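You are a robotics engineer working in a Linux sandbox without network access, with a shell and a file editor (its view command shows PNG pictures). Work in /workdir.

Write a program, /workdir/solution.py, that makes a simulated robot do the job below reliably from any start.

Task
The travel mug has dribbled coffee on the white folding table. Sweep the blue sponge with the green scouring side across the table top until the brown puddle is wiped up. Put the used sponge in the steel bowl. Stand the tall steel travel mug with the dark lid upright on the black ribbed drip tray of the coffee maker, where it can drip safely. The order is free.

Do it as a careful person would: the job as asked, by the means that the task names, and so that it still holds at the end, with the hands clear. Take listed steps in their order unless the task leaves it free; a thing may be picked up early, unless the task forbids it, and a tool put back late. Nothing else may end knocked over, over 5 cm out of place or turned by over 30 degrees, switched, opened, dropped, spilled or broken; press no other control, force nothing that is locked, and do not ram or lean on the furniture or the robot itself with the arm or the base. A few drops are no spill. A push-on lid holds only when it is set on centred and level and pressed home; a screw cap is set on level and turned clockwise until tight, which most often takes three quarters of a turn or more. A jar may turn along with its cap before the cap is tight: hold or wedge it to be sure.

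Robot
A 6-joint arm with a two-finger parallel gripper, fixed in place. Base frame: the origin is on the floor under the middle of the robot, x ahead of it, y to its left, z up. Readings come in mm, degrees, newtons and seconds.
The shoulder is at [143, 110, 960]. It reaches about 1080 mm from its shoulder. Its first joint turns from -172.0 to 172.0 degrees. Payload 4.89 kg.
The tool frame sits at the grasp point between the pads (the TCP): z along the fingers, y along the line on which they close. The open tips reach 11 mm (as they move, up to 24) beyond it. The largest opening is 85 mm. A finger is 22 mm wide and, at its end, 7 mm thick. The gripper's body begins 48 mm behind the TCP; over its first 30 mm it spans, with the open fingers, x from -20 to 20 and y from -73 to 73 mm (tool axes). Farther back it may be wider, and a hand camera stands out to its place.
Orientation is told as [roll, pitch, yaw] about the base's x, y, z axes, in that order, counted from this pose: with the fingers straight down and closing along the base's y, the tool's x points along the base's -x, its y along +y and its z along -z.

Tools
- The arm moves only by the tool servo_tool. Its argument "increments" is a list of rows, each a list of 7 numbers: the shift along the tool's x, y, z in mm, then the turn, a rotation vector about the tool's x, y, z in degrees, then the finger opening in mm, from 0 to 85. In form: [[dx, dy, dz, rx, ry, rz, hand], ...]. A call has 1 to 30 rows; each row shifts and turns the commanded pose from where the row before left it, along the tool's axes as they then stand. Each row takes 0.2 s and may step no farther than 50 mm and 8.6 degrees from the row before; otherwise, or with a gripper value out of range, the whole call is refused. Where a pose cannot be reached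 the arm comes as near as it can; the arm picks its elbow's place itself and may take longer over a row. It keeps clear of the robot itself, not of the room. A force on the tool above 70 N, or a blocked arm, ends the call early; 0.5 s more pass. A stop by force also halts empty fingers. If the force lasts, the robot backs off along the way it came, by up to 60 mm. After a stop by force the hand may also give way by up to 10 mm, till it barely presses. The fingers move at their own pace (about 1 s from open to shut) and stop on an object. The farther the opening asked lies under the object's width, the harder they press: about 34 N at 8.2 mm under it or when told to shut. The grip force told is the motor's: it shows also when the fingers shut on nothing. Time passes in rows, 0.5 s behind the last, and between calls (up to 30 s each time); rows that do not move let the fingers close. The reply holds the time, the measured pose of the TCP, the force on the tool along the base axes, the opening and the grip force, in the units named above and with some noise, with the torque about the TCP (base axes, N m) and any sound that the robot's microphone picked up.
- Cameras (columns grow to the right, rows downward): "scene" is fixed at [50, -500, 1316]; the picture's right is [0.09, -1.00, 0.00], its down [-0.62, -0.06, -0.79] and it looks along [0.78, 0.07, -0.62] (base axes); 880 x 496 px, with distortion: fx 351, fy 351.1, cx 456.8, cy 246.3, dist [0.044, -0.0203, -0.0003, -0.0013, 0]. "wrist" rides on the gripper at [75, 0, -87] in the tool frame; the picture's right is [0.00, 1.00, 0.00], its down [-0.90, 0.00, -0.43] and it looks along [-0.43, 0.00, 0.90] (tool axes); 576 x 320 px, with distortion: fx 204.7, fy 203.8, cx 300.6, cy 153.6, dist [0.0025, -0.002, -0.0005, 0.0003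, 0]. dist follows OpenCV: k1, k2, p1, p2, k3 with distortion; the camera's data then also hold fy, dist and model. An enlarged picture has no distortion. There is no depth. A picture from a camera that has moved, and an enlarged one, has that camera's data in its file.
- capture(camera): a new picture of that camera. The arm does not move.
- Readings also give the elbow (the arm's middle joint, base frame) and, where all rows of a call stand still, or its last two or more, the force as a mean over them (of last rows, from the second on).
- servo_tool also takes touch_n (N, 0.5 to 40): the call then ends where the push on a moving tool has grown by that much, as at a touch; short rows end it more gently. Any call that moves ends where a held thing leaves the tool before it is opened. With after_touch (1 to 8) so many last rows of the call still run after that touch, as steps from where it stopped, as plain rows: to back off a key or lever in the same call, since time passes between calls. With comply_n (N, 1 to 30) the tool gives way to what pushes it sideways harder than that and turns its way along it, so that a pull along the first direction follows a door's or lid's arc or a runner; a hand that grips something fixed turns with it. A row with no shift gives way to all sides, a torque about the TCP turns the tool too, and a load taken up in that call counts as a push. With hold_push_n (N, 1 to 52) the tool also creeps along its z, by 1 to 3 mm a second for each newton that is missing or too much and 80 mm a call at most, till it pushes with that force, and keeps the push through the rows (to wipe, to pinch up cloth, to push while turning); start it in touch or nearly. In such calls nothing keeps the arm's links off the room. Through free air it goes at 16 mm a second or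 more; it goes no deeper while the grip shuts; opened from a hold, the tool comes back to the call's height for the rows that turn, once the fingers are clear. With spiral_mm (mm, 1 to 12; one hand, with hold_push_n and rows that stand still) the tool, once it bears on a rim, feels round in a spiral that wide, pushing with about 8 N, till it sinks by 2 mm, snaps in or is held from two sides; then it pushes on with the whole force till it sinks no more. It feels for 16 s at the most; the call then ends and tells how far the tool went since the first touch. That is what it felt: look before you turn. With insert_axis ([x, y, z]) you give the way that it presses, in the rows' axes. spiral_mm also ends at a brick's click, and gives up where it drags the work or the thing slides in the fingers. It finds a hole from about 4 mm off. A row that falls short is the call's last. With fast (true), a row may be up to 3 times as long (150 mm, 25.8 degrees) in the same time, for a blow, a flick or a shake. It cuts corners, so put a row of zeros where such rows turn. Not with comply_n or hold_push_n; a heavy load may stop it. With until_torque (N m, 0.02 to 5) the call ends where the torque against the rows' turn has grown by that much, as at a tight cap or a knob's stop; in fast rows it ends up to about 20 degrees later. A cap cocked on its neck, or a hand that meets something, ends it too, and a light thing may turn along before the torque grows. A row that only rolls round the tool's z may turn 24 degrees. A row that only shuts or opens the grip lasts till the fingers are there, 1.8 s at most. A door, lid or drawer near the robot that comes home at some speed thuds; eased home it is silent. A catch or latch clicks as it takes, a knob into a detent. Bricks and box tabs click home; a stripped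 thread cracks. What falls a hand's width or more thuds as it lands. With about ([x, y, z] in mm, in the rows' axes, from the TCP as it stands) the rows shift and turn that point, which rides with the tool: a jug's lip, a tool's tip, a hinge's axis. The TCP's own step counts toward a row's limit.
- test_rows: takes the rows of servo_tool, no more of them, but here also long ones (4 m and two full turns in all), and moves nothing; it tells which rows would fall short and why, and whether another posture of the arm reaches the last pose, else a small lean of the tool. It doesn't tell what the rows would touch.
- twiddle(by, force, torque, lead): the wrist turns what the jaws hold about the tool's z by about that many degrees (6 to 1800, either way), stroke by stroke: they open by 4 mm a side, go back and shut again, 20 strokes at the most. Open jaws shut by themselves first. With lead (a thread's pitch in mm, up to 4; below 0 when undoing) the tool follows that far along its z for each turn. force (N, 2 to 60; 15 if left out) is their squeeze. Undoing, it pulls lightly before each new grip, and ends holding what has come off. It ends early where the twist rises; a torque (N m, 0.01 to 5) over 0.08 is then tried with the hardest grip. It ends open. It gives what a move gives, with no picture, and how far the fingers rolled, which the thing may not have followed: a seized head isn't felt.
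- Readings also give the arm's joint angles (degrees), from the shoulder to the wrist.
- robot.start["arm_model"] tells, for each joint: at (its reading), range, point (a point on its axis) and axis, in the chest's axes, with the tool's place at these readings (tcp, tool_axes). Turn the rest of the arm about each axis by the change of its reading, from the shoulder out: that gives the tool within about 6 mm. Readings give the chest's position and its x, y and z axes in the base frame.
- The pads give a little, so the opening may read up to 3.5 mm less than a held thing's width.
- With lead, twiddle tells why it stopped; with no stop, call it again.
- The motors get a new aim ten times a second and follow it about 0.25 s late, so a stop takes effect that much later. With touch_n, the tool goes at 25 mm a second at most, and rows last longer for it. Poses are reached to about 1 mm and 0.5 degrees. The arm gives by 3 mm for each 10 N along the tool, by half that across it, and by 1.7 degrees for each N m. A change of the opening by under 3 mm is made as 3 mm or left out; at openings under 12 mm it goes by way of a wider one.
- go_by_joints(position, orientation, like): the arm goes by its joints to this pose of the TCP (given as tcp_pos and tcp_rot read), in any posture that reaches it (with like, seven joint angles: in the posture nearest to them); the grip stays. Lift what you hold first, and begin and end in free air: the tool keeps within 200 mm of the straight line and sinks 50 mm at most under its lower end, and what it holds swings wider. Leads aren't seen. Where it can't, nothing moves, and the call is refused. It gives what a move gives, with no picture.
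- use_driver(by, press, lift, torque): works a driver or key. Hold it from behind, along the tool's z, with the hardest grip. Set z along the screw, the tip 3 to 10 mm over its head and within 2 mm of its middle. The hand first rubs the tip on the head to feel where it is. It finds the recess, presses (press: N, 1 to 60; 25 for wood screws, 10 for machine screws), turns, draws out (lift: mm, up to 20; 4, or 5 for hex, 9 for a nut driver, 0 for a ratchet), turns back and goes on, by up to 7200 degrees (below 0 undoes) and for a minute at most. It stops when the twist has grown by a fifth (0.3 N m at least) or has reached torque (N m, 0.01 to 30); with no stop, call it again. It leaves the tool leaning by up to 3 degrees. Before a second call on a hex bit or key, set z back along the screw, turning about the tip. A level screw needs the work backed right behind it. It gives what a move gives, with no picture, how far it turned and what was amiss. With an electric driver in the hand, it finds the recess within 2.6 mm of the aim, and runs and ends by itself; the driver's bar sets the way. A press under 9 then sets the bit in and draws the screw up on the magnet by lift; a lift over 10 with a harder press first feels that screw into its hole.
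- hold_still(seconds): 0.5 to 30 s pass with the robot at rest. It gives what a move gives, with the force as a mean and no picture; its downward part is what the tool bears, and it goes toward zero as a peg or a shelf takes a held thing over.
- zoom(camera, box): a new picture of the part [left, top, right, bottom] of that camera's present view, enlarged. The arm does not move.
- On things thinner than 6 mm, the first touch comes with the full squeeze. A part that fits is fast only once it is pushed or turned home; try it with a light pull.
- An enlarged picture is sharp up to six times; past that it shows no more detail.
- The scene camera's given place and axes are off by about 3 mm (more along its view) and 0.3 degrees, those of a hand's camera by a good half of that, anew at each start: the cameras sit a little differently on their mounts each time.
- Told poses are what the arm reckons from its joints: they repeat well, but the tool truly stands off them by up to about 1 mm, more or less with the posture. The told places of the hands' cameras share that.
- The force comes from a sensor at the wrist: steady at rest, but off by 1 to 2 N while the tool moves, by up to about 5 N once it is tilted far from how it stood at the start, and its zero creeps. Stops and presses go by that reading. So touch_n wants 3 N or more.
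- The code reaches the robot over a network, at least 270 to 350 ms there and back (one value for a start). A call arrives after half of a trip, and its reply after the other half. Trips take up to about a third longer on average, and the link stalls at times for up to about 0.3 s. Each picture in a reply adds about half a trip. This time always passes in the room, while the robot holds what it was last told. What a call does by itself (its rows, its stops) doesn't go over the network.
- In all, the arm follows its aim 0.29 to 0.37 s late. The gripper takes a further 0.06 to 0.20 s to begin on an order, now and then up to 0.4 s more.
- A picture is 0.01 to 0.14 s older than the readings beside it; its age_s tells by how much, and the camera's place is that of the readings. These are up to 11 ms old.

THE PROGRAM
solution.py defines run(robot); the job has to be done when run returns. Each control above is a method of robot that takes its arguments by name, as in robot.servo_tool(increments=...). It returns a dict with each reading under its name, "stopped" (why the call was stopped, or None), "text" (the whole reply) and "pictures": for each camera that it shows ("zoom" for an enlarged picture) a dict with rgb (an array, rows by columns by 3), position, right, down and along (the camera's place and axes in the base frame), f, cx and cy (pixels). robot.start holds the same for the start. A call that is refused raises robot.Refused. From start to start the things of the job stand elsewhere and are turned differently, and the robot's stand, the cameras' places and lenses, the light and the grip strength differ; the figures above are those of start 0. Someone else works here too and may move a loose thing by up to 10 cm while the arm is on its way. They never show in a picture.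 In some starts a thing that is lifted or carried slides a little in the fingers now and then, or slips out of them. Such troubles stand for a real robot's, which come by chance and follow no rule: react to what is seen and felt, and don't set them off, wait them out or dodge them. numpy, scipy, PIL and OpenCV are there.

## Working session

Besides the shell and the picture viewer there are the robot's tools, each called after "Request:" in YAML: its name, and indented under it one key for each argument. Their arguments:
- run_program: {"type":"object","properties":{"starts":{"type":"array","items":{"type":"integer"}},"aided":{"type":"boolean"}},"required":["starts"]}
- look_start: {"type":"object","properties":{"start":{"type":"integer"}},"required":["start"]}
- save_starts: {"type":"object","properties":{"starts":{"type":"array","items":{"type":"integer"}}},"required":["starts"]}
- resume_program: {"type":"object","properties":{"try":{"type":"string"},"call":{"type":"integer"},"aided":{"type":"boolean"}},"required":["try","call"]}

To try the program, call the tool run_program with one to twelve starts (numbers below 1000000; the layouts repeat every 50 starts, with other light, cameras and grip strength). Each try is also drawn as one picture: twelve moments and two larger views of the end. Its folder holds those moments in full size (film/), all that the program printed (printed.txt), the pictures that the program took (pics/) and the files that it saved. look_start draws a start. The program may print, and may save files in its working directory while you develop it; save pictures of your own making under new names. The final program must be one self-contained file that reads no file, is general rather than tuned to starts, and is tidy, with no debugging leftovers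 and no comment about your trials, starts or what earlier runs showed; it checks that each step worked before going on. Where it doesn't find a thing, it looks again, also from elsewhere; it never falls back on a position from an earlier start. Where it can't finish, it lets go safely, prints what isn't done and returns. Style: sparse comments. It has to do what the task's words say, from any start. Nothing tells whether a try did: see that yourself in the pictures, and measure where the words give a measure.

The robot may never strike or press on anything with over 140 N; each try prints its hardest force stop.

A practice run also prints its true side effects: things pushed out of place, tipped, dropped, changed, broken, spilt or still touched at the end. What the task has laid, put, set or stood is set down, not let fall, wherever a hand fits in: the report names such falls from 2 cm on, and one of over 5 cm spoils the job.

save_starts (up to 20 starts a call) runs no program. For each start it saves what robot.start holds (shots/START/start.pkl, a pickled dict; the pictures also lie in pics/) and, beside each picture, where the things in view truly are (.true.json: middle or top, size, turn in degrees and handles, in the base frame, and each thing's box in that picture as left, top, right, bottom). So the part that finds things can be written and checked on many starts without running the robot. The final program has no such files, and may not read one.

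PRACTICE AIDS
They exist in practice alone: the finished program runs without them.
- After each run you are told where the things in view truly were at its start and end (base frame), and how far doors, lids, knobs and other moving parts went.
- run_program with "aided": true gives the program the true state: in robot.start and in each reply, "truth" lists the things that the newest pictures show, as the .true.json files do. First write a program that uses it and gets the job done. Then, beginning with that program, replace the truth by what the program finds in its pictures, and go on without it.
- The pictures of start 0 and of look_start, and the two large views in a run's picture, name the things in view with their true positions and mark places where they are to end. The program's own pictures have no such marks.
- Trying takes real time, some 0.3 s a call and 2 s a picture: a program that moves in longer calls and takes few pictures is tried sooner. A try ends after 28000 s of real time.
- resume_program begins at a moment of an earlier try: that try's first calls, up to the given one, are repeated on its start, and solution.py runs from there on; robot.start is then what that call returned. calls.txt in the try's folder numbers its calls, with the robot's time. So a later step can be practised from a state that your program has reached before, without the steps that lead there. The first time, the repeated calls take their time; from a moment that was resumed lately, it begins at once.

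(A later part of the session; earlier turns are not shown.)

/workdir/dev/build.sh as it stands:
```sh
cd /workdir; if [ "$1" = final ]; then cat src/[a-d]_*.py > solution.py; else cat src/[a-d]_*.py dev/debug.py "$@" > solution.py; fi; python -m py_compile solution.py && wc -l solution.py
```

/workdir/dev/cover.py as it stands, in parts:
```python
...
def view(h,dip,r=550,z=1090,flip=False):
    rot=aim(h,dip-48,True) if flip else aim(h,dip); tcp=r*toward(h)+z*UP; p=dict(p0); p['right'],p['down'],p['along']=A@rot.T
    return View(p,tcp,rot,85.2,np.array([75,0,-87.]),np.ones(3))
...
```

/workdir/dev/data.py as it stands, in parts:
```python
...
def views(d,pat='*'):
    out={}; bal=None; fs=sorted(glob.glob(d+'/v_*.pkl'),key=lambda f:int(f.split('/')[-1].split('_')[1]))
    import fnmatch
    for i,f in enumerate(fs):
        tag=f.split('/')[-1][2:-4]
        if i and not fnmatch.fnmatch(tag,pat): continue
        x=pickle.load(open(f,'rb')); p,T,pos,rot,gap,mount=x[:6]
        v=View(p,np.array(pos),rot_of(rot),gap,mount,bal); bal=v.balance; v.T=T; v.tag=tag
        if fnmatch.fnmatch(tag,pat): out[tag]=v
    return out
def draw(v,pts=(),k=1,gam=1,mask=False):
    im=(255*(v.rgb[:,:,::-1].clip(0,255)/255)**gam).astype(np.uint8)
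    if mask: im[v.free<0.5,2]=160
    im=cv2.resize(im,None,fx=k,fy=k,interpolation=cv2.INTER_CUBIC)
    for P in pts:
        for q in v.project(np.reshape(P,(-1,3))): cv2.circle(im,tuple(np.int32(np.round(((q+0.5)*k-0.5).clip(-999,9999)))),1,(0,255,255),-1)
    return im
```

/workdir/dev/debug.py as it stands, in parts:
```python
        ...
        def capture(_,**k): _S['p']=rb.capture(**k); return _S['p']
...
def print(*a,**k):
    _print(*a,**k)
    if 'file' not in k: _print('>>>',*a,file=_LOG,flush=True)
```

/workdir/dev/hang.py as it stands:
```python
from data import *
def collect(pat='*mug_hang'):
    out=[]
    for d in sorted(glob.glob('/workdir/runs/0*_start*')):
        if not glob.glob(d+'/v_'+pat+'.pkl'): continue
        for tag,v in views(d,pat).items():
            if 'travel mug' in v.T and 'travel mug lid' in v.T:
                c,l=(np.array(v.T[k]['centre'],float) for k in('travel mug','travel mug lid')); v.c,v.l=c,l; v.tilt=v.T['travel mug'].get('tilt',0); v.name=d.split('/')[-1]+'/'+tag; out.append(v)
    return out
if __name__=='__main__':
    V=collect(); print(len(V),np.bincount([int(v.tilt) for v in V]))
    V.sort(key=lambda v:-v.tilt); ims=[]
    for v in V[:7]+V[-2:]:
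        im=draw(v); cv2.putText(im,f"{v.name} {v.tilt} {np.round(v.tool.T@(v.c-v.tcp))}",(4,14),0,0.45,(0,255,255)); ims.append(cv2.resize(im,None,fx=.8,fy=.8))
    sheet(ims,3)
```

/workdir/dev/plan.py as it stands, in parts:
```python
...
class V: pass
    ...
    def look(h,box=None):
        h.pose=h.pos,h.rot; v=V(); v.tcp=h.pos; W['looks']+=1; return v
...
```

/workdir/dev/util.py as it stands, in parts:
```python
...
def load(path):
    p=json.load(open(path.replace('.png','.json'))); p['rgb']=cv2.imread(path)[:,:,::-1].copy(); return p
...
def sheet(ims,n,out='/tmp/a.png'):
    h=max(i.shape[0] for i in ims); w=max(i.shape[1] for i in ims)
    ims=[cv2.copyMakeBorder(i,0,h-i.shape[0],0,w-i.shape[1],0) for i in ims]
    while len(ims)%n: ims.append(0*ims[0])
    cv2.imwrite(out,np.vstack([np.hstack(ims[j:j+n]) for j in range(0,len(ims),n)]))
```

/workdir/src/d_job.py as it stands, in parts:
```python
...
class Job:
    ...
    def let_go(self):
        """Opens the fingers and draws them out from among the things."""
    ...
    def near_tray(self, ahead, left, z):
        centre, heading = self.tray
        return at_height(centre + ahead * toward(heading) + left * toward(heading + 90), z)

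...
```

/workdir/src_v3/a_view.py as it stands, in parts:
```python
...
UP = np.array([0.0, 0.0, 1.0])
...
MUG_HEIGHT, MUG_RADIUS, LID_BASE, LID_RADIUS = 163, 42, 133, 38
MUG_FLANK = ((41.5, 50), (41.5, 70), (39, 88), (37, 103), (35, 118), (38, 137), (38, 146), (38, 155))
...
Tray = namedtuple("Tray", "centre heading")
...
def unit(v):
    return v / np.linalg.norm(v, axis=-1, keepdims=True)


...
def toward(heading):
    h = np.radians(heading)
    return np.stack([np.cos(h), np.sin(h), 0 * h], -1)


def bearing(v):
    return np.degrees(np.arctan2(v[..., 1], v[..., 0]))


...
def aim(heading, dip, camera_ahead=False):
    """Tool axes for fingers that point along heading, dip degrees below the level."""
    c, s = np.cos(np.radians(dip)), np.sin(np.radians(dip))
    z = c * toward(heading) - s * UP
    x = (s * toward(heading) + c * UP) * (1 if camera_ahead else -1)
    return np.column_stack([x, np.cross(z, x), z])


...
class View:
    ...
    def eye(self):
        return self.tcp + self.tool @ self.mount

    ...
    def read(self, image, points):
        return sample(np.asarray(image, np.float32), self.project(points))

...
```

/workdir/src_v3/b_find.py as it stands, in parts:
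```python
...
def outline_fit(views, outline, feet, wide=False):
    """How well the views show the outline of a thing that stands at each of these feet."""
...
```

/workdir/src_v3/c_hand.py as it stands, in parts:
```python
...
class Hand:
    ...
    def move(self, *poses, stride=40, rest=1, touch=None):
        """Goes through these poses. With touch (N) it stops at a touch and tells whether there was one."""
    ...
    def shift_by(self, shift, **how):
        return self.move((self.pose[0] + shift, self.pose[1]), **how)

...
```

View /tmp/a.png

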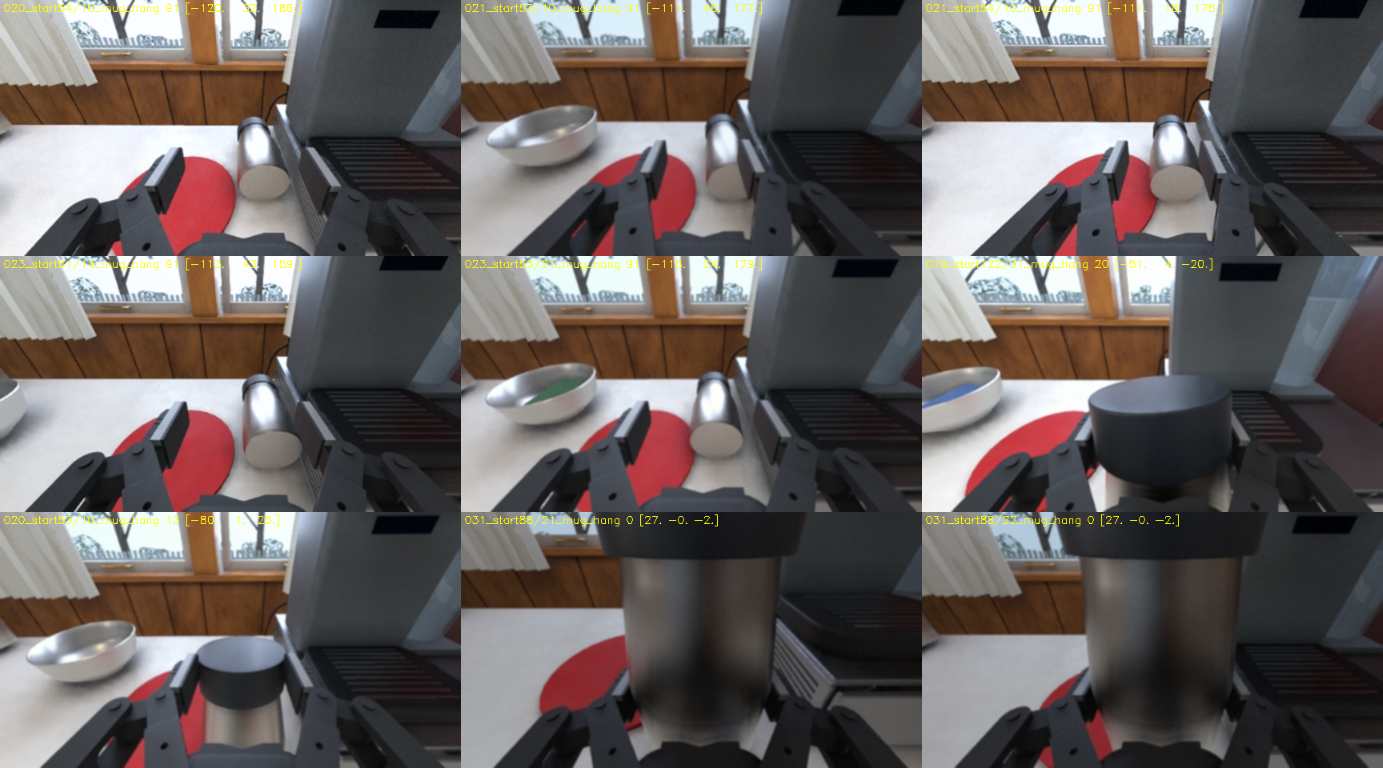

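```bash
cd /workdir; cat > dev/lean1.py <<'E'
from hang import *
from functools import partial
def mug_outline(view, feet, axes=np.eye(3)):
    to_eye = (view.eye - feet) @ axes
    front = bearing(to_eye)
    flank = np.degrees(np.arccos(np.clip(LID_RADIUS / np.linalg.norm(to_eye[..., :2], axis=-1), 0, 1)))
    points, along = [], []
    for z, angles in ((MUG_HEIGHT, np.arange(0, 360, 18.0)), (LID_BASE, np.arange(-60, 61, 15.0))):
        points.append(LID_RADIUS * toward(front + angles) + z * UP)
        along.append(toward(front + angles + 90))
    radius, z = np.array(MUG_FLANK).T[..., None]
    for side in (front - flank, front + flank):
        points.append(radius * toward(side) + z * UP)
        along.append(np.broadcast_to(UP, points[-1].shape))
    band = LID_RADIUS * toward(front + np.array([-35, 0, 35])) + (LID_BASE + 14) * UP
    light = np.clip(view.read(view.grey, feet + band @ axes.T) / 50 - 1.7, 0, 1).mean(-1)
    return feet + np.concatenate(points, -2) @ axes.T, np.concatenate(along, -2) @ axes.T, light
def truth(v):
    ax=unit(v.l-v.c); foot=v.c-80*ax; fwd=toward(bearing(v.tool[:,2]))
    return (v.tcp-foot)@ax, np.degrees(np.arctan2(-ax@fwd,ax[2])), foot, ax
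def axes_of(ax): return Rotation.align_vectors([ax],[UP])[0].as_matrix()
if __name__=='__main__':
    V=[v for v in collect() if v.tilt<30 and v.gap>79 and 45<truth(v)[0]<85]; pickle.dump([v.name for v in V],open('/tmp/names.pkl','wb'))
    V.sort(key=lambda v:-v.tilt); ims=[]
    for v in V[:5]+V[-1:]:
        h,t,foot,ax=truth(v); P=mug_outline(v,foot[None,None],axes_of(ax))[0]
        im=draw(v,[P],gam=0.6); cv2.putText(im,f"{v.name} hang {h:.0f} tilt {t:.1f}",(4,300),0,0.45,(0,255,255)); ims.append(im)
    print(len(V)); sheet(ims,2)
E
python dev/lean1.py
```

```text
Traceback (most recent call last):
  File "/workdir/dev/lean1.py", line 23, in <module>
    V=[v for v in collect() if v.tilt<30 and v.gap>79 and 45<truth(v)[0]<85]; pickle.dump([v.name for v in V],open('/tmp/names.pkl','wb'))
                                             ^^^^^
AttributeError: 'View' object has no attribute 'gap'
```

View /tmp/a.png

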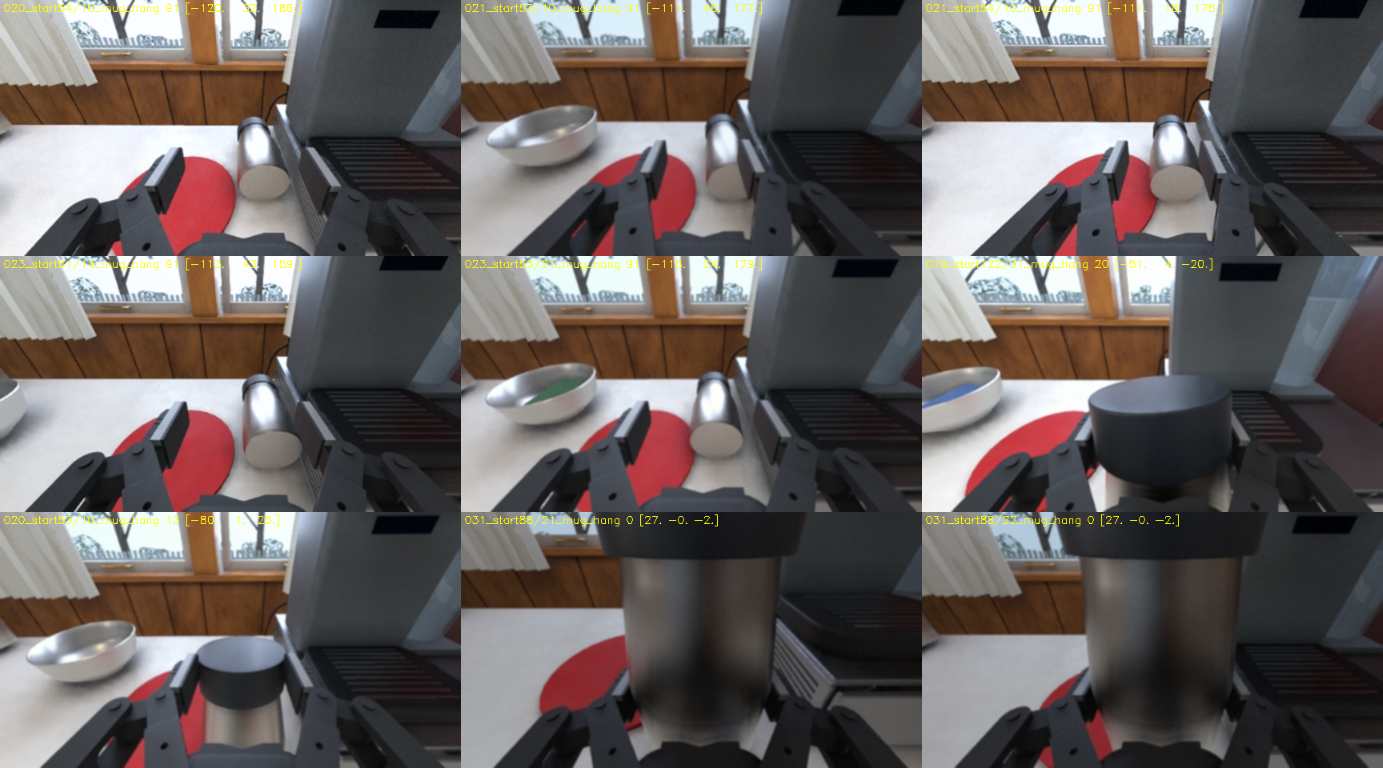

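```bash
cd /workdir; sed -i 's/v.T=T; v.tag=tag/v.T=T; v.tag=tag; v.gap=gap/' dev/data.py; python dev/lean1.py
```

```text
218
```

View /tmp/a.png

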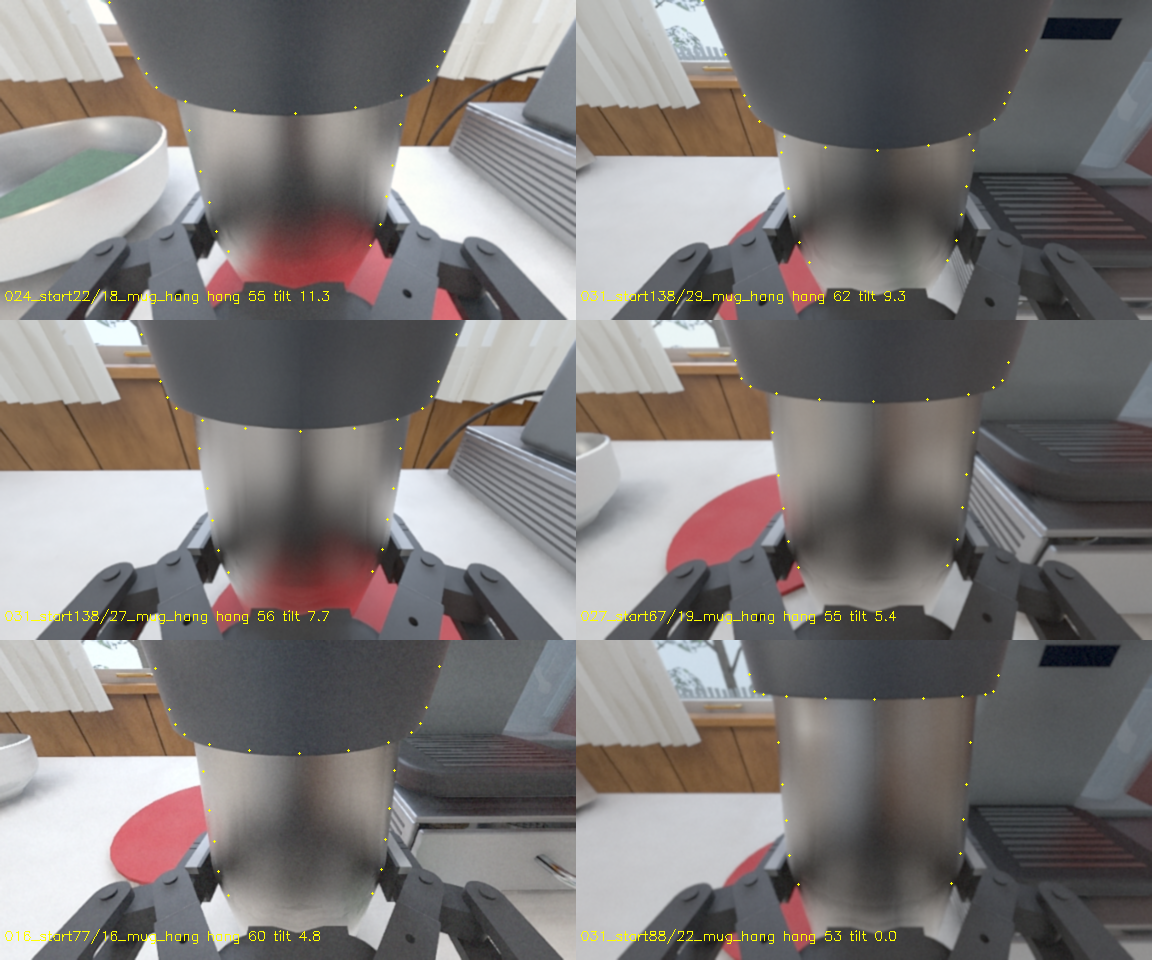

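```bash
cd /workdir; cat > dev/lean2.py <<'E'
from lean1 import *
def find_held_mug(view, hang):
    ahead = toward(bearing(view.tool[:, 2])); side = np.cross(ahead, UP)
    def fit(hangs, tilt, shift=(0, 0), wide=True):
        axes = Rotation.from_rotvec(tilt * side, degrees=True).as_matrix()
        feet = view.tcp + shift[0] * ahead + shift[1] * side - np.multiply.outer(hangs, axes[:, 2])
        return outline_fit([view], partial(mug_outline, axes=axes), feet, wide)
    hangs, tilts = np.arange(hang - 8, hang + 40, 1.0), np.arange(-26, 27, 1.0)
    fits = np.array([fit(hangs, t) for t in tilts])
    i, j = np.unravel_index(fits.argmax(), fits.shape)
    return hangs[j], tilts[i], fits.max(), fits[np.abs(tilts-tilts[i])>4].max()
if __name__=='__main__':
    V=[v for v in collect() if v.tilt<30 and v.gap>79 and 45<truth(v)[0]<85]; R=[]
    t=time.time()
    for v in V: R.append((*truth(v)[:2],*find_held_mug(v,53)))
    R=np.array(R); print((time.time()-t)/len(V)); e=R[:,2:4]-R[:,:2]; print('err pct',np.percentile(e,[0,2,10,50,90,98,100],axis=0).T,'fit',np.percentile(R[:,4],[0,2,10,50])*100)
    for i in np.argsort(-np.abs(e[:,1]))[:10]: print(V[i].name,R[i,:4],R[i,4:]*100)
    for i in np.argsort(-np.abs(R[:,1]))[:10]: print('  ',V[i].name,R[i,:4],R[i,4:]*100)
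E
python dev/lean2.py
```

```text
0.05728606893381941
err pct [[-29.3  -3.1  -0.9   0.1   1.2   2.1  33.6]
 [-18.6  -5.   -2.   -1.    0.2   1.    6. ]] fit [ 8.5 11.3 14.7 17.5]
027_start83/19_mug_hang [ 75.5   0.6  51.  -18. ] [9.4 7.9]
020_start55/14_mug_hang [ 56.9   1.8  45.  -15. ] [8.5 8.1]
020_start55/15_mug_hang [56.1  1.7 58.  -8. ] [8.6 8. ]
019_start122/21_mug_hang [78.8  0.6 82.  -6. ] [13.4 10.8]
019_start122/37_mug_hang [77.6  0.  74.   6. ] [19.4  8.8]
020_start58/23_mug_hang [54.6  0.  87.  -5. ] [17.8 14. ]
027_start83/24_mug_hang [55.1  0.  57.  -5. ] [16.7  9. ]
031_start88/20_mug_hang [52.4  0.  86.  -5. ] [19.  17.9]
027_start83/25_mug_hang [55.4  0.6 57.  -4. ] [17.1  9.3]
020_start55/09_mug_hang [78.9  2.3 83.  -2. ] [12.6 10.7]
   024_start22/18_mug_hang [54.7 11.3 56.  10. ] [17.9 11.1]
   031_start138/29_mug_hang [61.9  9.3 61.   9. ] [17.  10.4]
   031_start138/27_mug_hang [56.   7.7 57.   6. ] [17.4  9.5]
   027_start67/19_mug_hang [54.8  5.4 57.   3. ] [15.2 12.8]
   016_start77/17_mug_hang [60.8  5.4 60.   5. ] [15.4  9. ]
   031_start138/28_mug_hang [59.6  5.  59.   4. ] [17.3 12.2]
   016_start77/16_mug_hang [60.1  4.8 60.   5. ] [17.9 10.6]
   027_start67/20_mug_hang [55.5  4.8 57.   3. ] [17.5 13.5]
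   024_start52/19_mug_hang [56.2  4.2 56.   3. ] [19.3 12.6]
   016_start64/16_mug_hang [58.2 -3.6 58.  -3. ] [19.3  9.2]
```

```bash
cd /workdir; grep -h "camera_shift" runs/031_start138/log.txt; python - <<'E'
import pickle,numpy as np
s=pickle.load(open('/workdir/shots/138/start.pkl','rb'))
v=pickle.load(open('/workdir/runs/031_start138/v_29_mug_hang.pkl','rb'))
import json
open('/workdir/dev/res138.py','w').write(f'''
_AM={json.loads(json.dumps(s['arm_model'],default=lambda x:x.tolist()))!r}
class _R:
    def __init__(s,r): s.r=r; s.start={{**r.start,'arm_model':_AM,'chest position':{list(map(float,s['chest position']))!r},'pictures':r.capture(camera='wrist')['pictures']}}
    def __getattr__(s,k): return getattr(s.r,k)
def _job(robot):
    j=Job(_R(robot)); j.hand.mount=np.array({list(map(float,v[5]))!r}); j.hand.grip=78
    j.table=720.; j.heading=18.; j.tray=Tray(np.array([817.7,-257.5,821.2]),-0.47); j.bowl=np.array([681.,392,720]); j.held='mug'; j.mug=np.array([862.,70,726])
    return j
''')
E
cat > dev/exp138.py <<'E'
def mug_hang(j): return j.hand.look()
def run(robot):
    j=_job(robot); h=j.hand
    mug_hang(j)
    h.move((j.near_tray(-140,190,h.pos[2]),aim(j.tray.heading,5,True)),stride=10); mug_hang(j)
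    h.move((h.pose[0],aim(j.tray.heading,29,True))); mug_hang(j)
    h.shift_by((j.table+43-h.pos[2])*UP,stride=3,touch=3); mug_hang(j)
    j.let_go(); h.look()
E
sh dev/build.sh dev/res138.py dev/exp138.py
```

```text
    camera_shift  [ 2.1  0.4 -1.3] [0.52] 0.2 s
1077 solution.py
```

Request:
resume_program:
  try: "031_start138"
  call: 162
  aided: true

```text
start 138: the program ran to its end; ended at 331 s after 19 calls; force stops 0; side effects: none; picture: runs/032_start138/film.png
truly, at the start (base frame, mm): sponge middle [627.0, -126.0, 736.0]; steel bowl middle [681.0, 392.0, 760.0], turned -128.0 degrees; travel mug middle [860.0, 70.0, 806.0], turned 180.0 degrees; coffee maker drip tray top [815.0, -260.0, 820.0], turned -90.0 degrees; coffee maker lid middle [812.0, -260.0, 1128.0], turned to -0.0 degrees (shut 0.0, open 80.0); coffee pod middle [770.0, -355.0, 750.0], turned -106.0 degrees; large cup key middle [915.0, -306.0, 1146.0], slid to -0.0 (shut 0.0, open 2.0); coffee pod middle [770.0, -426.0, 750.0], turned -69.0 degrees; coffee pod middle [770.0, -284.0, 750.0], turned -143.0 degrees; medium cup key middle [915.0, -259.0, 1146.0], slid to -0.0 (shut 0.0, open 2.0); pod coffee maker middle [877.0, -314.0, 971.0], turned -90.0 degrees; small cup key middle [915.0, -212.0, 1146.0], slid to -0.0 (shut 0.0, open 2.0); coffee pod middle [770.0, -213.0, 750.0], turned 180.0 degrees; coffee maker water tank middle [938.0, -403.0, 932.0], turned -90.0 degrees
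truly, at the end (base frame, mm): sponge middle [685.0, 391.0, 756.0]; steel bowl middle [681.0, 392.0, 760.0], turned -128.0 degrees; travel mug middle [684.0, -67.0, 800.0], turned 179.0 degrees; coffee maker drip tray top [815.0, -260.0, 820.0], turned -90.0 degrees; travel mug lid middle [684.0, -67.0, 868.0], turned 179.0 degrees; coffee pod middle [770.0, -213.0, 750.0], turned 180.0 degrees; silicone trivet middle [830.0, 40.0, 723.0], turned 180.0 degrees; coffee pod middle [770.0, -284.0, 750.0], turned -143.0 degrees; coffee pod middle [770.0, -355.0, 750.0], turned -106.0 degrees; coffee maker lid middle [812.0, -260.0, 1128.0], turned to -0.0 degrees (shut 0.0, open 80.0); pod drawer middle [855.0, -320.0, 735.0], slid to 0.0 (shut 0.0, open 240.0); pod coffee maker middle [877.0, -314.0, 971.0], turned -90.0 degrees; coffee pod middle [770.0, -426.0, 750.0], turned -69.0 degrees; pod drawer stand middle [895.0, -320.0, 759.0], turned -90.0 degrees
truly, parts that move: coffee maker lid turns from 0 (shut) to 80 (open) degrees: -0 at the start, -0 to -0 on the way, -0 at the end; large cup key slides from 0 (shut) to 2 (open) mm: -0 at the start, -0 to -0 on the way, -0 at the end; medium cup key slides from 0 (shut) to 2 (open) mm: -0 at the start, -0 to -0 on the way, -0 at the end; small cup key slides from 0 (shut) to 2 (open) mm: -0 at the start, -0 to -0 on the way, -0 at the end; coffee maker power key slides from 0 (shut) to 2 (open) mm: -0 at the start, -0 to -0 on the way, -0 at the end; microwave time dial turns from 0 (shut) to 270 (open) degrees: 0 at the start, 0 to 0 on the way, 0 at the end; pod drawer slides from 0 (shut) to 240 (open) mm: 0 at the start, 0 to 0 on the way, 0 at the end; microwave start key slides from 0 (shut) to 2 (open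) mm: -0 at the start, -0 to -0 on the way, -0 at the end
```

```bash
cd /workdir; ls; ls dev src runs | head -150; wc -l src/*.py
```

```text
__pycache__
dev
pics
runs
shots
solution.py
src
src_v1
src_v2
src_v3
start0
dev:
base.py
brief.sh
build.sh
cover.py
data.py
debug.py
ex1.py
ex2.py
ex3.py
ex4.py
exp138.py
fake.py
farbowl.py
hang.py
hooks.py
hooks2.py
lean1.py
lean2.py
moved.sh
mug.sh
mugonly.py
mv.py
mv2.py
p550.py
p551.py
plan.py
plook.py
probe.py
r33.py
reach.py
res138.py
show.py
sl.sh
slip.py
stat1.py
stat2.py
stat3.py
swing.py
t1.py
t2.py
t_tray.py
util.py
vs.py

runs:
002_start1
004_start0
005_start0
006_start1
006_start2
006_start3
006_start4
006_start5
006_start6
007_start25
007_start4
008_start10
008_start11
008_start12
008_start13
008_start14
008_start15
008_start16
008_start7
008_start8
008_start9
009_start10
009_start22
010_start22
011_start22
012_start22
013_start59
013_start60
013_start62
013_start63
014_start22
014_start52
014_start57
014_start68
014_start77
014_start78
015_start57
016_start51
016_start52
016_start53
016_start57
016_start59
016_start61
016_start64
016_start73
016_start75
016_start77
017_start54
017_start58
017_start65
017_start66
017_start73
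017_start79
018_start60
018_start62
018_start63
018_start68
018_start72
018_start77
019_start113
019_start122
020_start51
020_start53
020_start54
020_start55
020_start56
020_start58
021_start51
021_start53
021_start54
021_start56
022_start51
022_start53
022_start54
022_start56
023_start51
023_start53
023_start54
023_start56
024_start122
024_start22
024_start52
024_start57
024_start59
024_start73
025_start22
026_start30
026_start31
026_start32
026_start33
026_start34
027_start33
027_start67
027_start75
027_start83
028_start125
028_start71
028_start83
029_start35
029_start36
029_start37
029_start38
029_start39
031_start138
  173 src/a_view.py
  210 src/b_find.py
  145 src/c_hand.py
  471 src/d_job.py
  999 total
```

```bash
cd /workdir; cat src/a_view.py src/b_find.py
```

```text
"""Wipes up the coffee, puts the sponge in the bowl and stands the mug on the drip tray."""
from collections import deque, namedtuple
from itertools import combinations, product

import cv2
import numpy as np
from scipy.optimize import minimize
from scipy.spatial.transform import Rotation

UP = np.array([0.0, 0.0, 1.0])
OPEN = 85.0
REACH = 1100
DOWN = np.diag([-1.0, 1.0, -1.0])

# Shapes of the things, in mm.
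SPONGE_POSES = ((90, 60, 32), (90, 32, 60), (60, 32, 90))
BOWL_RADIUS, BOWL_HEIGHT = 83, 81
MUG_HEIGHT, MUG_RADIUS, LID_BASE, LID_RADIUS = 163, 42, 133, 38
MUG_FLANK = ((41.5, 50), (41.5, 70), (39, 88), (37, 103), (35, 118), (38, 137), (38, 146), (38, 155))
TRAY_HEIGHT, RIB_PITCH, RIB_LENGTH, RIBS = 100, 10.1, 116, 10
# The coffee maker on its drawer stand: boxes from the tray's middle (ahead, left) and the table (up).
MACHINE = np.array([[(-100, -232, 0), (240, 112, 80)], [(-125, -115, 0), (-100, 5, 62)],
                    [(-60, -86, 0), (60, 86, 100)], [(58, -200, 0), (240, 90, 430)],
                    [(-62, -75, 295), (58, 75, 430)], [(-95, -75, 390), (58, 75, 430)]])

Sponge = namedtuple("Sponge", "foot heading size")
Tray = namedtuple("Tray", "centre heading")


# ---------------------------------------------------------------- geometry

def unit(v):
    return v / np.linalg.norm(v, axis=-1, keepdims=True)


def wrap(angle):
    return (angle + 180) % 360 - 180


def toward(heading):
    h = np.radians(heading)
    return np.stack([np.cos(h), np.sin(h), 0 * h], -1)


def bearing(v):
    return np.degrees(np.arctan2(v[..., 1], v[..., 0]))


def at_height(point, z):
    return np.array([point[0], point[1], z], float)


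def apart(a, b):
    return float(np.linalg.norm((a - b)[:2]))


def square(middle, span, step):
    """A level grid of points around middle."""
    steps = np.arange(-span, span + step / 2, step)
    return middle + np.dstack([*np.meshgrid(steps, steps), np.zeros((len(steps), len(steps)))])


def box_distance(beyond):
    """Distance to a box, from how far each point lies beyond its faces."""
    return np.linalg.norm(beyond.clip(0), axis=1) + beyond.max(1).clip(None, 0)


def aim(heading, dip, camera_ahead=False):
    """Tool axes for fingers that point along heading, dip degrees below the level."""
    c, s = np.cos(np.radians(dip)), np.sin(np.radians(dip))
    z = c * toward(heading) - s * UP
    x = (s * toward(heading) + c * UP) * (1 if camera_ahead else -1)
    return np.column_stack([x, np.cross(z, x), z])


def climb(score, start, step):
    """The nearby maximum of score and its value."""
    start = np.asarray(start, float)
    for scale in (1, -0.4):
        simplex = np.vstack([start, start + scale * np.diag(step)])
        best = minimize(lambda x: -score(x), start, method="Nelder-Mead",
                        options={"initial_simplex": simplex, "xatol": 0.05, "fatol": 1e-4})
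        start = best.x
    return start, -best.fun


def hand_spheres(gap):
    """Spheres (x, y, z, radius in the tool frame) that cover the hand and its camera."""
    half, tip = gap / 2, np.interp(gap, (0, 50, 85), (24, 21, 11))
    finger = [(0, half + 4, tip - 7, 12), (0, half + 5, tip - 21, 13), (0, half + 7, tip - 35, 15),
              (0, half + 2, tip - 52, 18), (0, half + 17, tip - 62, 19), (0, 0.5 * half + 30, -75, 22)]
    body = [(0, 0, -92, 40), (0, 0, -130, 42), (0, 0, -170, 44), (0, 0, -205, 46), (0, 0, -242, 55),
            (0, 0, -285, 50), (78, 0, -102, 30)]
    return np.array(finger + [(x, -y, z, r) for x, y, z, r in finger] + body)


# ---------------------------------------------------------------- pictures

def sample(image, uv):
    uv = np.clip(uv, -99, 9999).astype(np.float32)
    grid = uv.reshape(-1, uv.shape[-2], 2)
    values = cv2.remap(image, grid, None, cv2.INTER_CUBIC)
    return values.reshape(uv.shape[:-1] + image.shape[2:])


class View:
    """A picture of the wrist camera, without distortion and with the hand masked out."""

    def __init__(self, picture, tcp, tool, gap, mount, balance):
        self.tcp, self.tool, self.mount = tcp, tool, mount
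        self.axes = np.array([picture[k] for k in ("right", "down", "along")], float)
        self.focal = np.array([picture["f"], picture.get("fy", picture["f"])])
        self.middle = np.array([picture["cx"], picture["cy"]])
        rgb = np.asarray(picture["rgb"], np.float32)
        if picture.get("dist") is not None:
            lens = np.diag([*self.focal, 1.0])
            lens[:2, 2] = self.middle
            maps = cv2.initUndistortRectifyMap(lens, np.array(picture["dist"], float), None, lens,
                                               rgb.shape[1::-1], cv2.CV_32FC1)
            rgb = cv2.remap(rgb, *maps, cv2.INTER_CUBIC, borderMode=cv2.BORDER_REPLICATE)
        if balance is None:
            low = rgb.min(2)
            white = np.median(rgb[low >= np.percentile(low, 70)], 0)
            balance = white.mean() / white
        self.balance = balance
        self.rgb = cv2.GaussianBlur(rgb * balance, (0, 0), 0.7)
        dx, dy = (cv2.Sobel(self.rgb, -1, *d, scale=1 / 8) for d in ((1, 0), (0, 1)))
        tensor = np.dstack([(dx * dx).mean(2), (dx * dy).mean(2), (dy * dy).mean(2)])
        ridge = cv2.blur(cv2.dilate(np.sqrt(tensor[..., 0] + tensor[..., 2]), np.ones((7, 7))), (3, 3))
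        self.sharp = tensor / (ridge[..., None] + 2) ** 2
        self.wide = cv2.GaussianBlur(self.sharp, (0, 0), 2)
        red, green, blue = np.moveaxis(self.rgb + 2, 2, 0)
        self.grey = self.rgb.mean(2)
        self.chroma = np.ptp(self.rgb, axis=2) / (self.rgb.max(2) + 15)
        self.spongy = np.clip((np.maximum(green, blue) - red) / (0.75 * red.clip(30, 50)), 0, 1)
        self.brown = (red > 1.12 * green) & (green > 1.2 * blue)
        self.white = (self.chroma < 0.16) & (self.grey > 0.5 * np.percentile(self.grey, 85))
        self.free = np.zeros(self.grey.shape, np.float32)
        self.free[2:-2, 2:-2] = 1
        for *centre, radius in hand_spheres(gap)[:13]:
            ball = centre + 1.2 * radius * unit(np.mgrid[-2:3, -2:3, -2:3].reshape(3, -1).T + 0.01)
            outline = cv2.convexHull(self.project(tcp + ball @ tool.T).clip(-4000, 4000).astype(np.int32))
            cv2.fillConvexPoly(self.free, outline, 0)
        sponge = (green > 1.4 * red) & (green > 1.2 * blue) | (blue > 1.7 * red) & (blue > 1.25 * green)
        self.clear = self.free * (1 - cv2.dilate(np.uint8(sponge), np.ones((9, 9))))

    @property
    def eye(self):
        return self.tcp + self.tool @ self.mount

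    def project(self, points):
        q = (points - self.eye) @ self.axes.T
        return q[..., :2] / np.maximum(q[..., 2:], 1e-3) * self.focal + self.middle

    def rays(self, uv):
        xy = (np.asarray(uv, float) - self.middle) / self.focal
        return unit(xy @ self.axes[:2] + self.axes[2])

    def cast(self, uv, z):
        rays = self.rays(uv)
        return self.eye + rays * (z - self.eye[2]) / np.minimum(rays[..., 2:], -1e-3)

    def read(self, image, points):
        return sample(np.asarray(image, np.float32), self.project(points))

    def edges(self, points, along, wide=False):
        """From -1 to 1: how well the picture shows edges at these points that run this way."""
        uv = self.project(points)
        tx, ty = np.moveaxis(unit(self.project(points + along) - uv + 1e-9), -1, 0)
        xx, xy, yy = np.moveaxis(sample(self.wide if wide else self.sharp, uv), -1, 0)
        across = np.sqrt(np.maximum(xx * ty * ty - 2 * xy * tx * ty + yy * tx * tx, 0))
        with_it = np.sqrt(np.maximum(xx * tx * tx + 2 * xy * tx * ty + yy * ty * ty, 0))
        return across - with_it


# ---------------------------------------------------------------- finding things

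def camera_shift(views):
    """How far the camera sits off its mount in these views, judged by the open fingertips."""
    lines = [((11, 44, 11), (11, 48, 11)), ((8, 42.6, 11), (-4, 42.6, 11)), ((11, 49.4, 9), (11, 49.4, 1)),
             ((-10.2, 42.6, 2), (-10.2, 42.6, -22)), ((11, 46.5, -25.8), (11, 48.5, -25.8))]
    ends = np.array(lines + [[(x, -y, z) for x, y, z in line] for line in lines])
    points = np.linspace(ends[:, 0], ends[:, 1], 6)
    along = unit(ends[:, 1] - ends[:, 0])

    def score(shift):
        fits = [v.edges(v.tcp + (points - shift) @ v.tool.T, along @ v.tool.T).mean() for v in views]
        return np.mean(fits) - 0.001 * shift @ shift

    grid = 1.3 * np.mgrid[-3:4, -3:4, -3:4].reshape(3, -1).T
    shift, fit = climb(score, max(grid, key=score), [0.5] * 3)
    return shift if fit > 0.25 else np.zeros(3)


def patches(view, mask, least):
    """Each patch of the mask: its pixels, the share of white around it, and whether all of it shows."""
    count, labels, stats, _ = cv2.connectedComponentsWithStats(np.uint8(mask * view.free > 0))
    for i in 1 + np.flatnonzero(stats[1:, cv2.CC_STAT_AREA] >= least):
        patch = np.uint8(labels == i)
        close, inner, outer = (cv2.dilate(patch, np.ones((k, k))) > 0 for k in (3, 9, 15))
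        ring = outer & ~inner & (view.free > 0)
        if ring.any():
            yield np.argwhere(patch)[:, ::-1], view.white[ring].mean(), view.free[close].all()


def footprint(view, pixels, z):
    """Middle and area of what these pixels cover at height z."""
    points = view.cast(pixels, z)
    areas = ((points - view.eye) @ view.axes[2]) ** 3 / (view.eye[2] - z) / view.focal.prod()
    return areas @ points / areas.sum(), areas.sum()


def find_puddle(views):
    """Points of the puddle. Two views of it give their height, which is the table's."""
    seen = [(view, pixels) for view in views for pixels, white, whole in patches(view, view.brown, 40)
            if white > 0.6 and whole]
    best, best_score = None, 0
    for (a, in_a), (b, in_b) in combinations(seen, 2):
        baseline = np.linalg.norm(a.eye - b.eye)
        if baseline < 100:
            continue
        low, high = ((footprint(a, in_a, z)[0] - footprint(b, in_b, z)[0])[:2] for z in (0, 500))
        z = 500 * low @ (low - high) / np.sum((low - high) ** 2)
        (at_a, area_a), (at_b, area_b) = footprint(a, in_a, z), footprint(b, in_b, z)
        agree = 450 < z < 950 and apart(at_a, at_b) < 8 and 0.7 < area_a / area_b < 1.4
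        if agree and np.hypot(*at_a[:2]) < REACH and area_a * baseline > best_score:
            best, best_score = np.vstack([a.cast(in_a, z), b.cast(in_b, z)]), area_a * baseline
    return best


def find_stains(view, puddle):
    """Points of brown on the table where the puddle was."""
    stains = [np.zeros((0, 3))]
    for pixels, white, _ in patches(view, view.brown, 3):
        points = view.cast(pixels, puddle[0, 2])
        if white > 0.4 and np.linalg.norm(puddle - points.mean(0), axis=1).min() < 45:
            stains.append(points)
    return np.vstack(stains)


def sponge_corners(foot, heading, size):
    signs = np.mgrid[-1:2:2, -1:2:2, -1:2:2].reshape(3, -1).T
    size = np.array(size)
    rounded = np.vstack([signs * (size / 2 - 5 * (size == side)) for side in SPONGE_POSES[0][:2]])
    return foot + size[2] / 2 * UP + rounded @ np.array([toward(heading), toward(heading + 90), UP])


def find_sponge(view, table):
    """The sponge, if all of it shows on the table."""
    best, best_fit = None, 0.72
    for pixels, white, whole in patches(view, view.spongy > 0.8, 80):
        middle, sides, turn = cv2.minAreaRect(view.cast(pixels, table + 25)[:, :2].astype(np.float32))
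        if not whole or white < 0.15 or min(sides) < 25 or max(sides) > 200 or np.hypot(*middle) > REACH:
            continue
        # The sky's reflection on shiny things is blue too, but paler.
        if np.median(view.chroma[pixels[:, 1], pixels[:, 0]]) < 0.26:
            continue
        patch = np.zeros(view.grey.shape, np.uint8)
        patch[pixels[:, 1], pixels[:, 0]] = 1
        share = view.spongy * cv2.dilate(patch, np.ones((7, 7)))
        running = np.cumsum(2 * share - 1, 1, dtype=np.float32) / share.sum()

        def overlap(pose, size):
            corners = view.project(sponge_corners(at_height(pose, table), pose[2], size))
            hull = cv2.convexHull(corners.astype(np.float32))[:, 0].clip(2, np.array(patch.shape[::-1]) - 3)
            edge = np.linspace(hull, np.roll(hull, -1, 0), 17)
            return np.sum(sample(running, (edge[1:] + edge[:-1]) / 2 - (0.5, 0)) * np.diff(edge[..., 1], axis=0))

        for size, doubt in zip(SPONGE_POSES, (0, 0.04, 0.04)):
            for heading in (turn, turn + 90):
                pose, fit = climb(lambda p: overlap(p, size), (*middle, heading), (8, 8, 15))
                if fit - doubt > best_fit:
                    best, best_fit = Sponge(at_height(pose, table), pose[2], size), fit - doubt
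    return best


def bowl_outline(view, feet):
    """Points of the rim, its way there, and how much colour speaks against bare steel."""
    angles = np.arange(0, 360, 9.0)
    rim = feet + BOWL_RADIUS * toward(angles) + BOWL_HEIGHT * UP
    inside = feet + 0.85 * BOWL_RADIUS * toward(angles[::4]) + BOWL_HEIGHT * UP
    coloured = np.clip(4 * view.read(view.chroma, inside) - 1, 0, 1) * view.read(view.clear, inside)
    return rim, toward(angles + 90), coloured.mean(-1)


def mug_outline(view, feet):
    """Points of the lid's edges and the flanks, their way, and how light the lid would be."""
    to_eye = view.eye - feet
    front = bearing(to_eye)
    flank = np.degrees(np.arccos(np.clip(LID_RADIUS / np.linalg.norm(to_eye[..., :2], axis=-1), 0, 1)))
    points, along = [], []
    for z, angles in ((MUG_HEIGHT, np.arange(0, 360, 18.0)), (LID_BASE, np.arange(-60, 61, 15.0))):
        points.append(feet + LID_RADIUS * toward(front + angles) + z * UP)
        along.append(toward(front + angles + 90))
    radius, z = np.array(MUG_FLANK).T[..., None]
    for side in (front - flank, front + flank):
        points.append(feet + radius * toward(side) + z * UP)
        along.append(np.broadcast_to(UP, points[-1].shape))
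    band = feet + LID_RADIUS * toward(front + np.array([-35, 0, 35])) + (LID_BASE + 14) * UP
    light = np.clip(view.read(view.grey, band) / 50 - 1.7, 0, 1).mean(-1)
    return np.concatenate(points, -2), np.concatenate(along, -2), light


def outline_fit(views, outline, feet, wide=False):
    """How well the views show the outline of a thing that stands at each of these feet."""
    total, seen = 0, 0.3
    for view in views:
        points, along, misfit = outline(view, np.reshape(feet, (-1, 1, 3)))
        clear = view.read(view.clear, points).clip(0, 1)
        total += ((view.edges(points, along, wide) - 0.5 * misfit[:, None]) * clear).mean(-1)
        seen += clear.mean(-1)
    return total / seen


def find_standing(views, outline, around, span, least):
    """The foot of the thing with this outline within span of around, if it fits at least so well."""
    distance = min(np.linalg.norm(view.eye - around - 100 * UP) for view in views)
    grid = square(around, span, np.clip(distance / 50, 2, 7))
    fits = np.array([outline_fit(views, outline, row, True) for row in grid], np.float32)
    peaks = np.argwhere(fits == cv2.dilate(fits, np.ones((5, 5))))
    best = None
    for peak in sorted(map(tuple, peaks), key=lambda p: -fits[p])[:4]:
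        foot = grid[peak]
        for wide in (True, False):
            foot, fit = climb(lambda f: outline_fit(views, outline, f, wide)[0] - 4e-4 * (f[2] - around[2]) ** 2,
                              foot, (3, 3, 3))
        if fit > least and np.abs(foot - around).max() < span + 10:
            best, least = foot, fit
    return best


def find_mug_level(view, foot, leeway):
    """The height of the mug's foot, within leeway of this one, by the dark lid's lower edge."""
    shifts = np.arange(-leeway, leeway, 0.5)
    arc = LID_RADIUS * toward(bearing(view.eye - foot) + np.arange(-40, 41, 4))
    edge = foot + arc + (LID_BASE + shifts)[:, None, None] * UP
    reach = np.linalg.norm(view.eye - edge.mean((0, 1))) / 50 * UP
    steel, lid = (np.log(view.read(view.grey, edge + d).clip(0) + 10) for d in (-reach, reach))
    contrast = np.median((steel - lid) * (view.read(view.free, edge + reach) > 0.99), 1)
    return foot[2] + shifts[contrast.argmax()] if contrast.max() > 0.15 else None


def rib_fit(view, centre, heading):
    """How well the view shows the tray's ribs, and no more ribs beyond them."""
    rows = (np.arange(-1, RIBS + 1) - (RIBS - 1) / 2) * RIB_PITCH
    columns = np.array([-1.2, -1.06, *np.linspace(-0.94, 0.94, 9), 1.06, 1.2]) * RIB_LENGTH / 2
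    ahead = toward(heading)
    points = centre + rows[:, None, None] * ahead + columns[:, None] * toward(heading + 90)
    on_ribs = np.zeros(points.shape[:2], bool)
    on_ribs[1:-1, 2:-2] = True
    rib, before, behind = (np.log(view.read(view.grey, points + k * RIB_PITCH * ahead).clip(0) + 10)
                           for k in (0, -0.5, 0.5))
    contrast = np.minimum(rib - before, rib - behind)
    contrast = np.tanh(contrast / (np.abs(contrast[on_ribs]).mean() + 0.02)) * view.read(view.clear, points)
    return (contrast[on_ribs].sum() - 0.5 * contrast[~on_ribs].clip(0).sum()) / on_ribs.sum()


def find_tray(view, table):
    """The drip tray, by its ribs."""
    z = table + TRAY_HEIGHT
    grid = square(view.cast(np.array(view.grey.shape[::-1]) / 2, z), 400, 2)
    grey = view.read(view.grey, grid).clip(0)
    level = np.log(grey + 10)
    usable = cv2.erode(view.read(view.clear, grid), np.ones((7, 7))) * (cv2.blur(grey, (9, 9)) < 130)
    ripple = np.tanh(8 * (level - cv2.GaussianBlur(level, (0, 0), 2))) * usable
    peaks = []
    for heading in range(0, 180, 10):
        phase = 2 * np.pi / RIB_PITCH * grid @ toward(heading)
        power = np.hypot(*(cv2.blur(ripple * wave(phase), (15, 15)) for wave in (np.cos, np.sin)))
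        power = cv2.GaussianBlur(power, (0, 0), 14)
        peaks.append((power.max(), heading, grid.reshape(-1, 3)[power.argmax()]))
    _, heading, centre = max(peaks)
    heading += 180 * (toward(heading) @ centre < 0)

    def score(x):
        return rib_fit(view, np.array(x[:3]), x[3]) - 2e-4 * (x[2] - z) ** 2

    trials = [(*centre + a * toward(heading) + b * toward(heading + 90), heading + turn)
              for a in range(-22, 23, 2) for b in range(-21, 22, 7) for turn in range(-6, 7, 3)]
    first, _ = climb(score, max(trials, key=score), (2, 2, 2, 1))
    one_rib = np.r_[RIB_PITCH * toward(first[3]), 0]
    best, fit = max((climb(score, first + k * one_rib, (1, 1, 1, 1)) for k in (-1, 0, 1)), key=lambda c: c[1])
    return Tray(best[:3], wrap(best[3])) if fit > 0.45 else None
```

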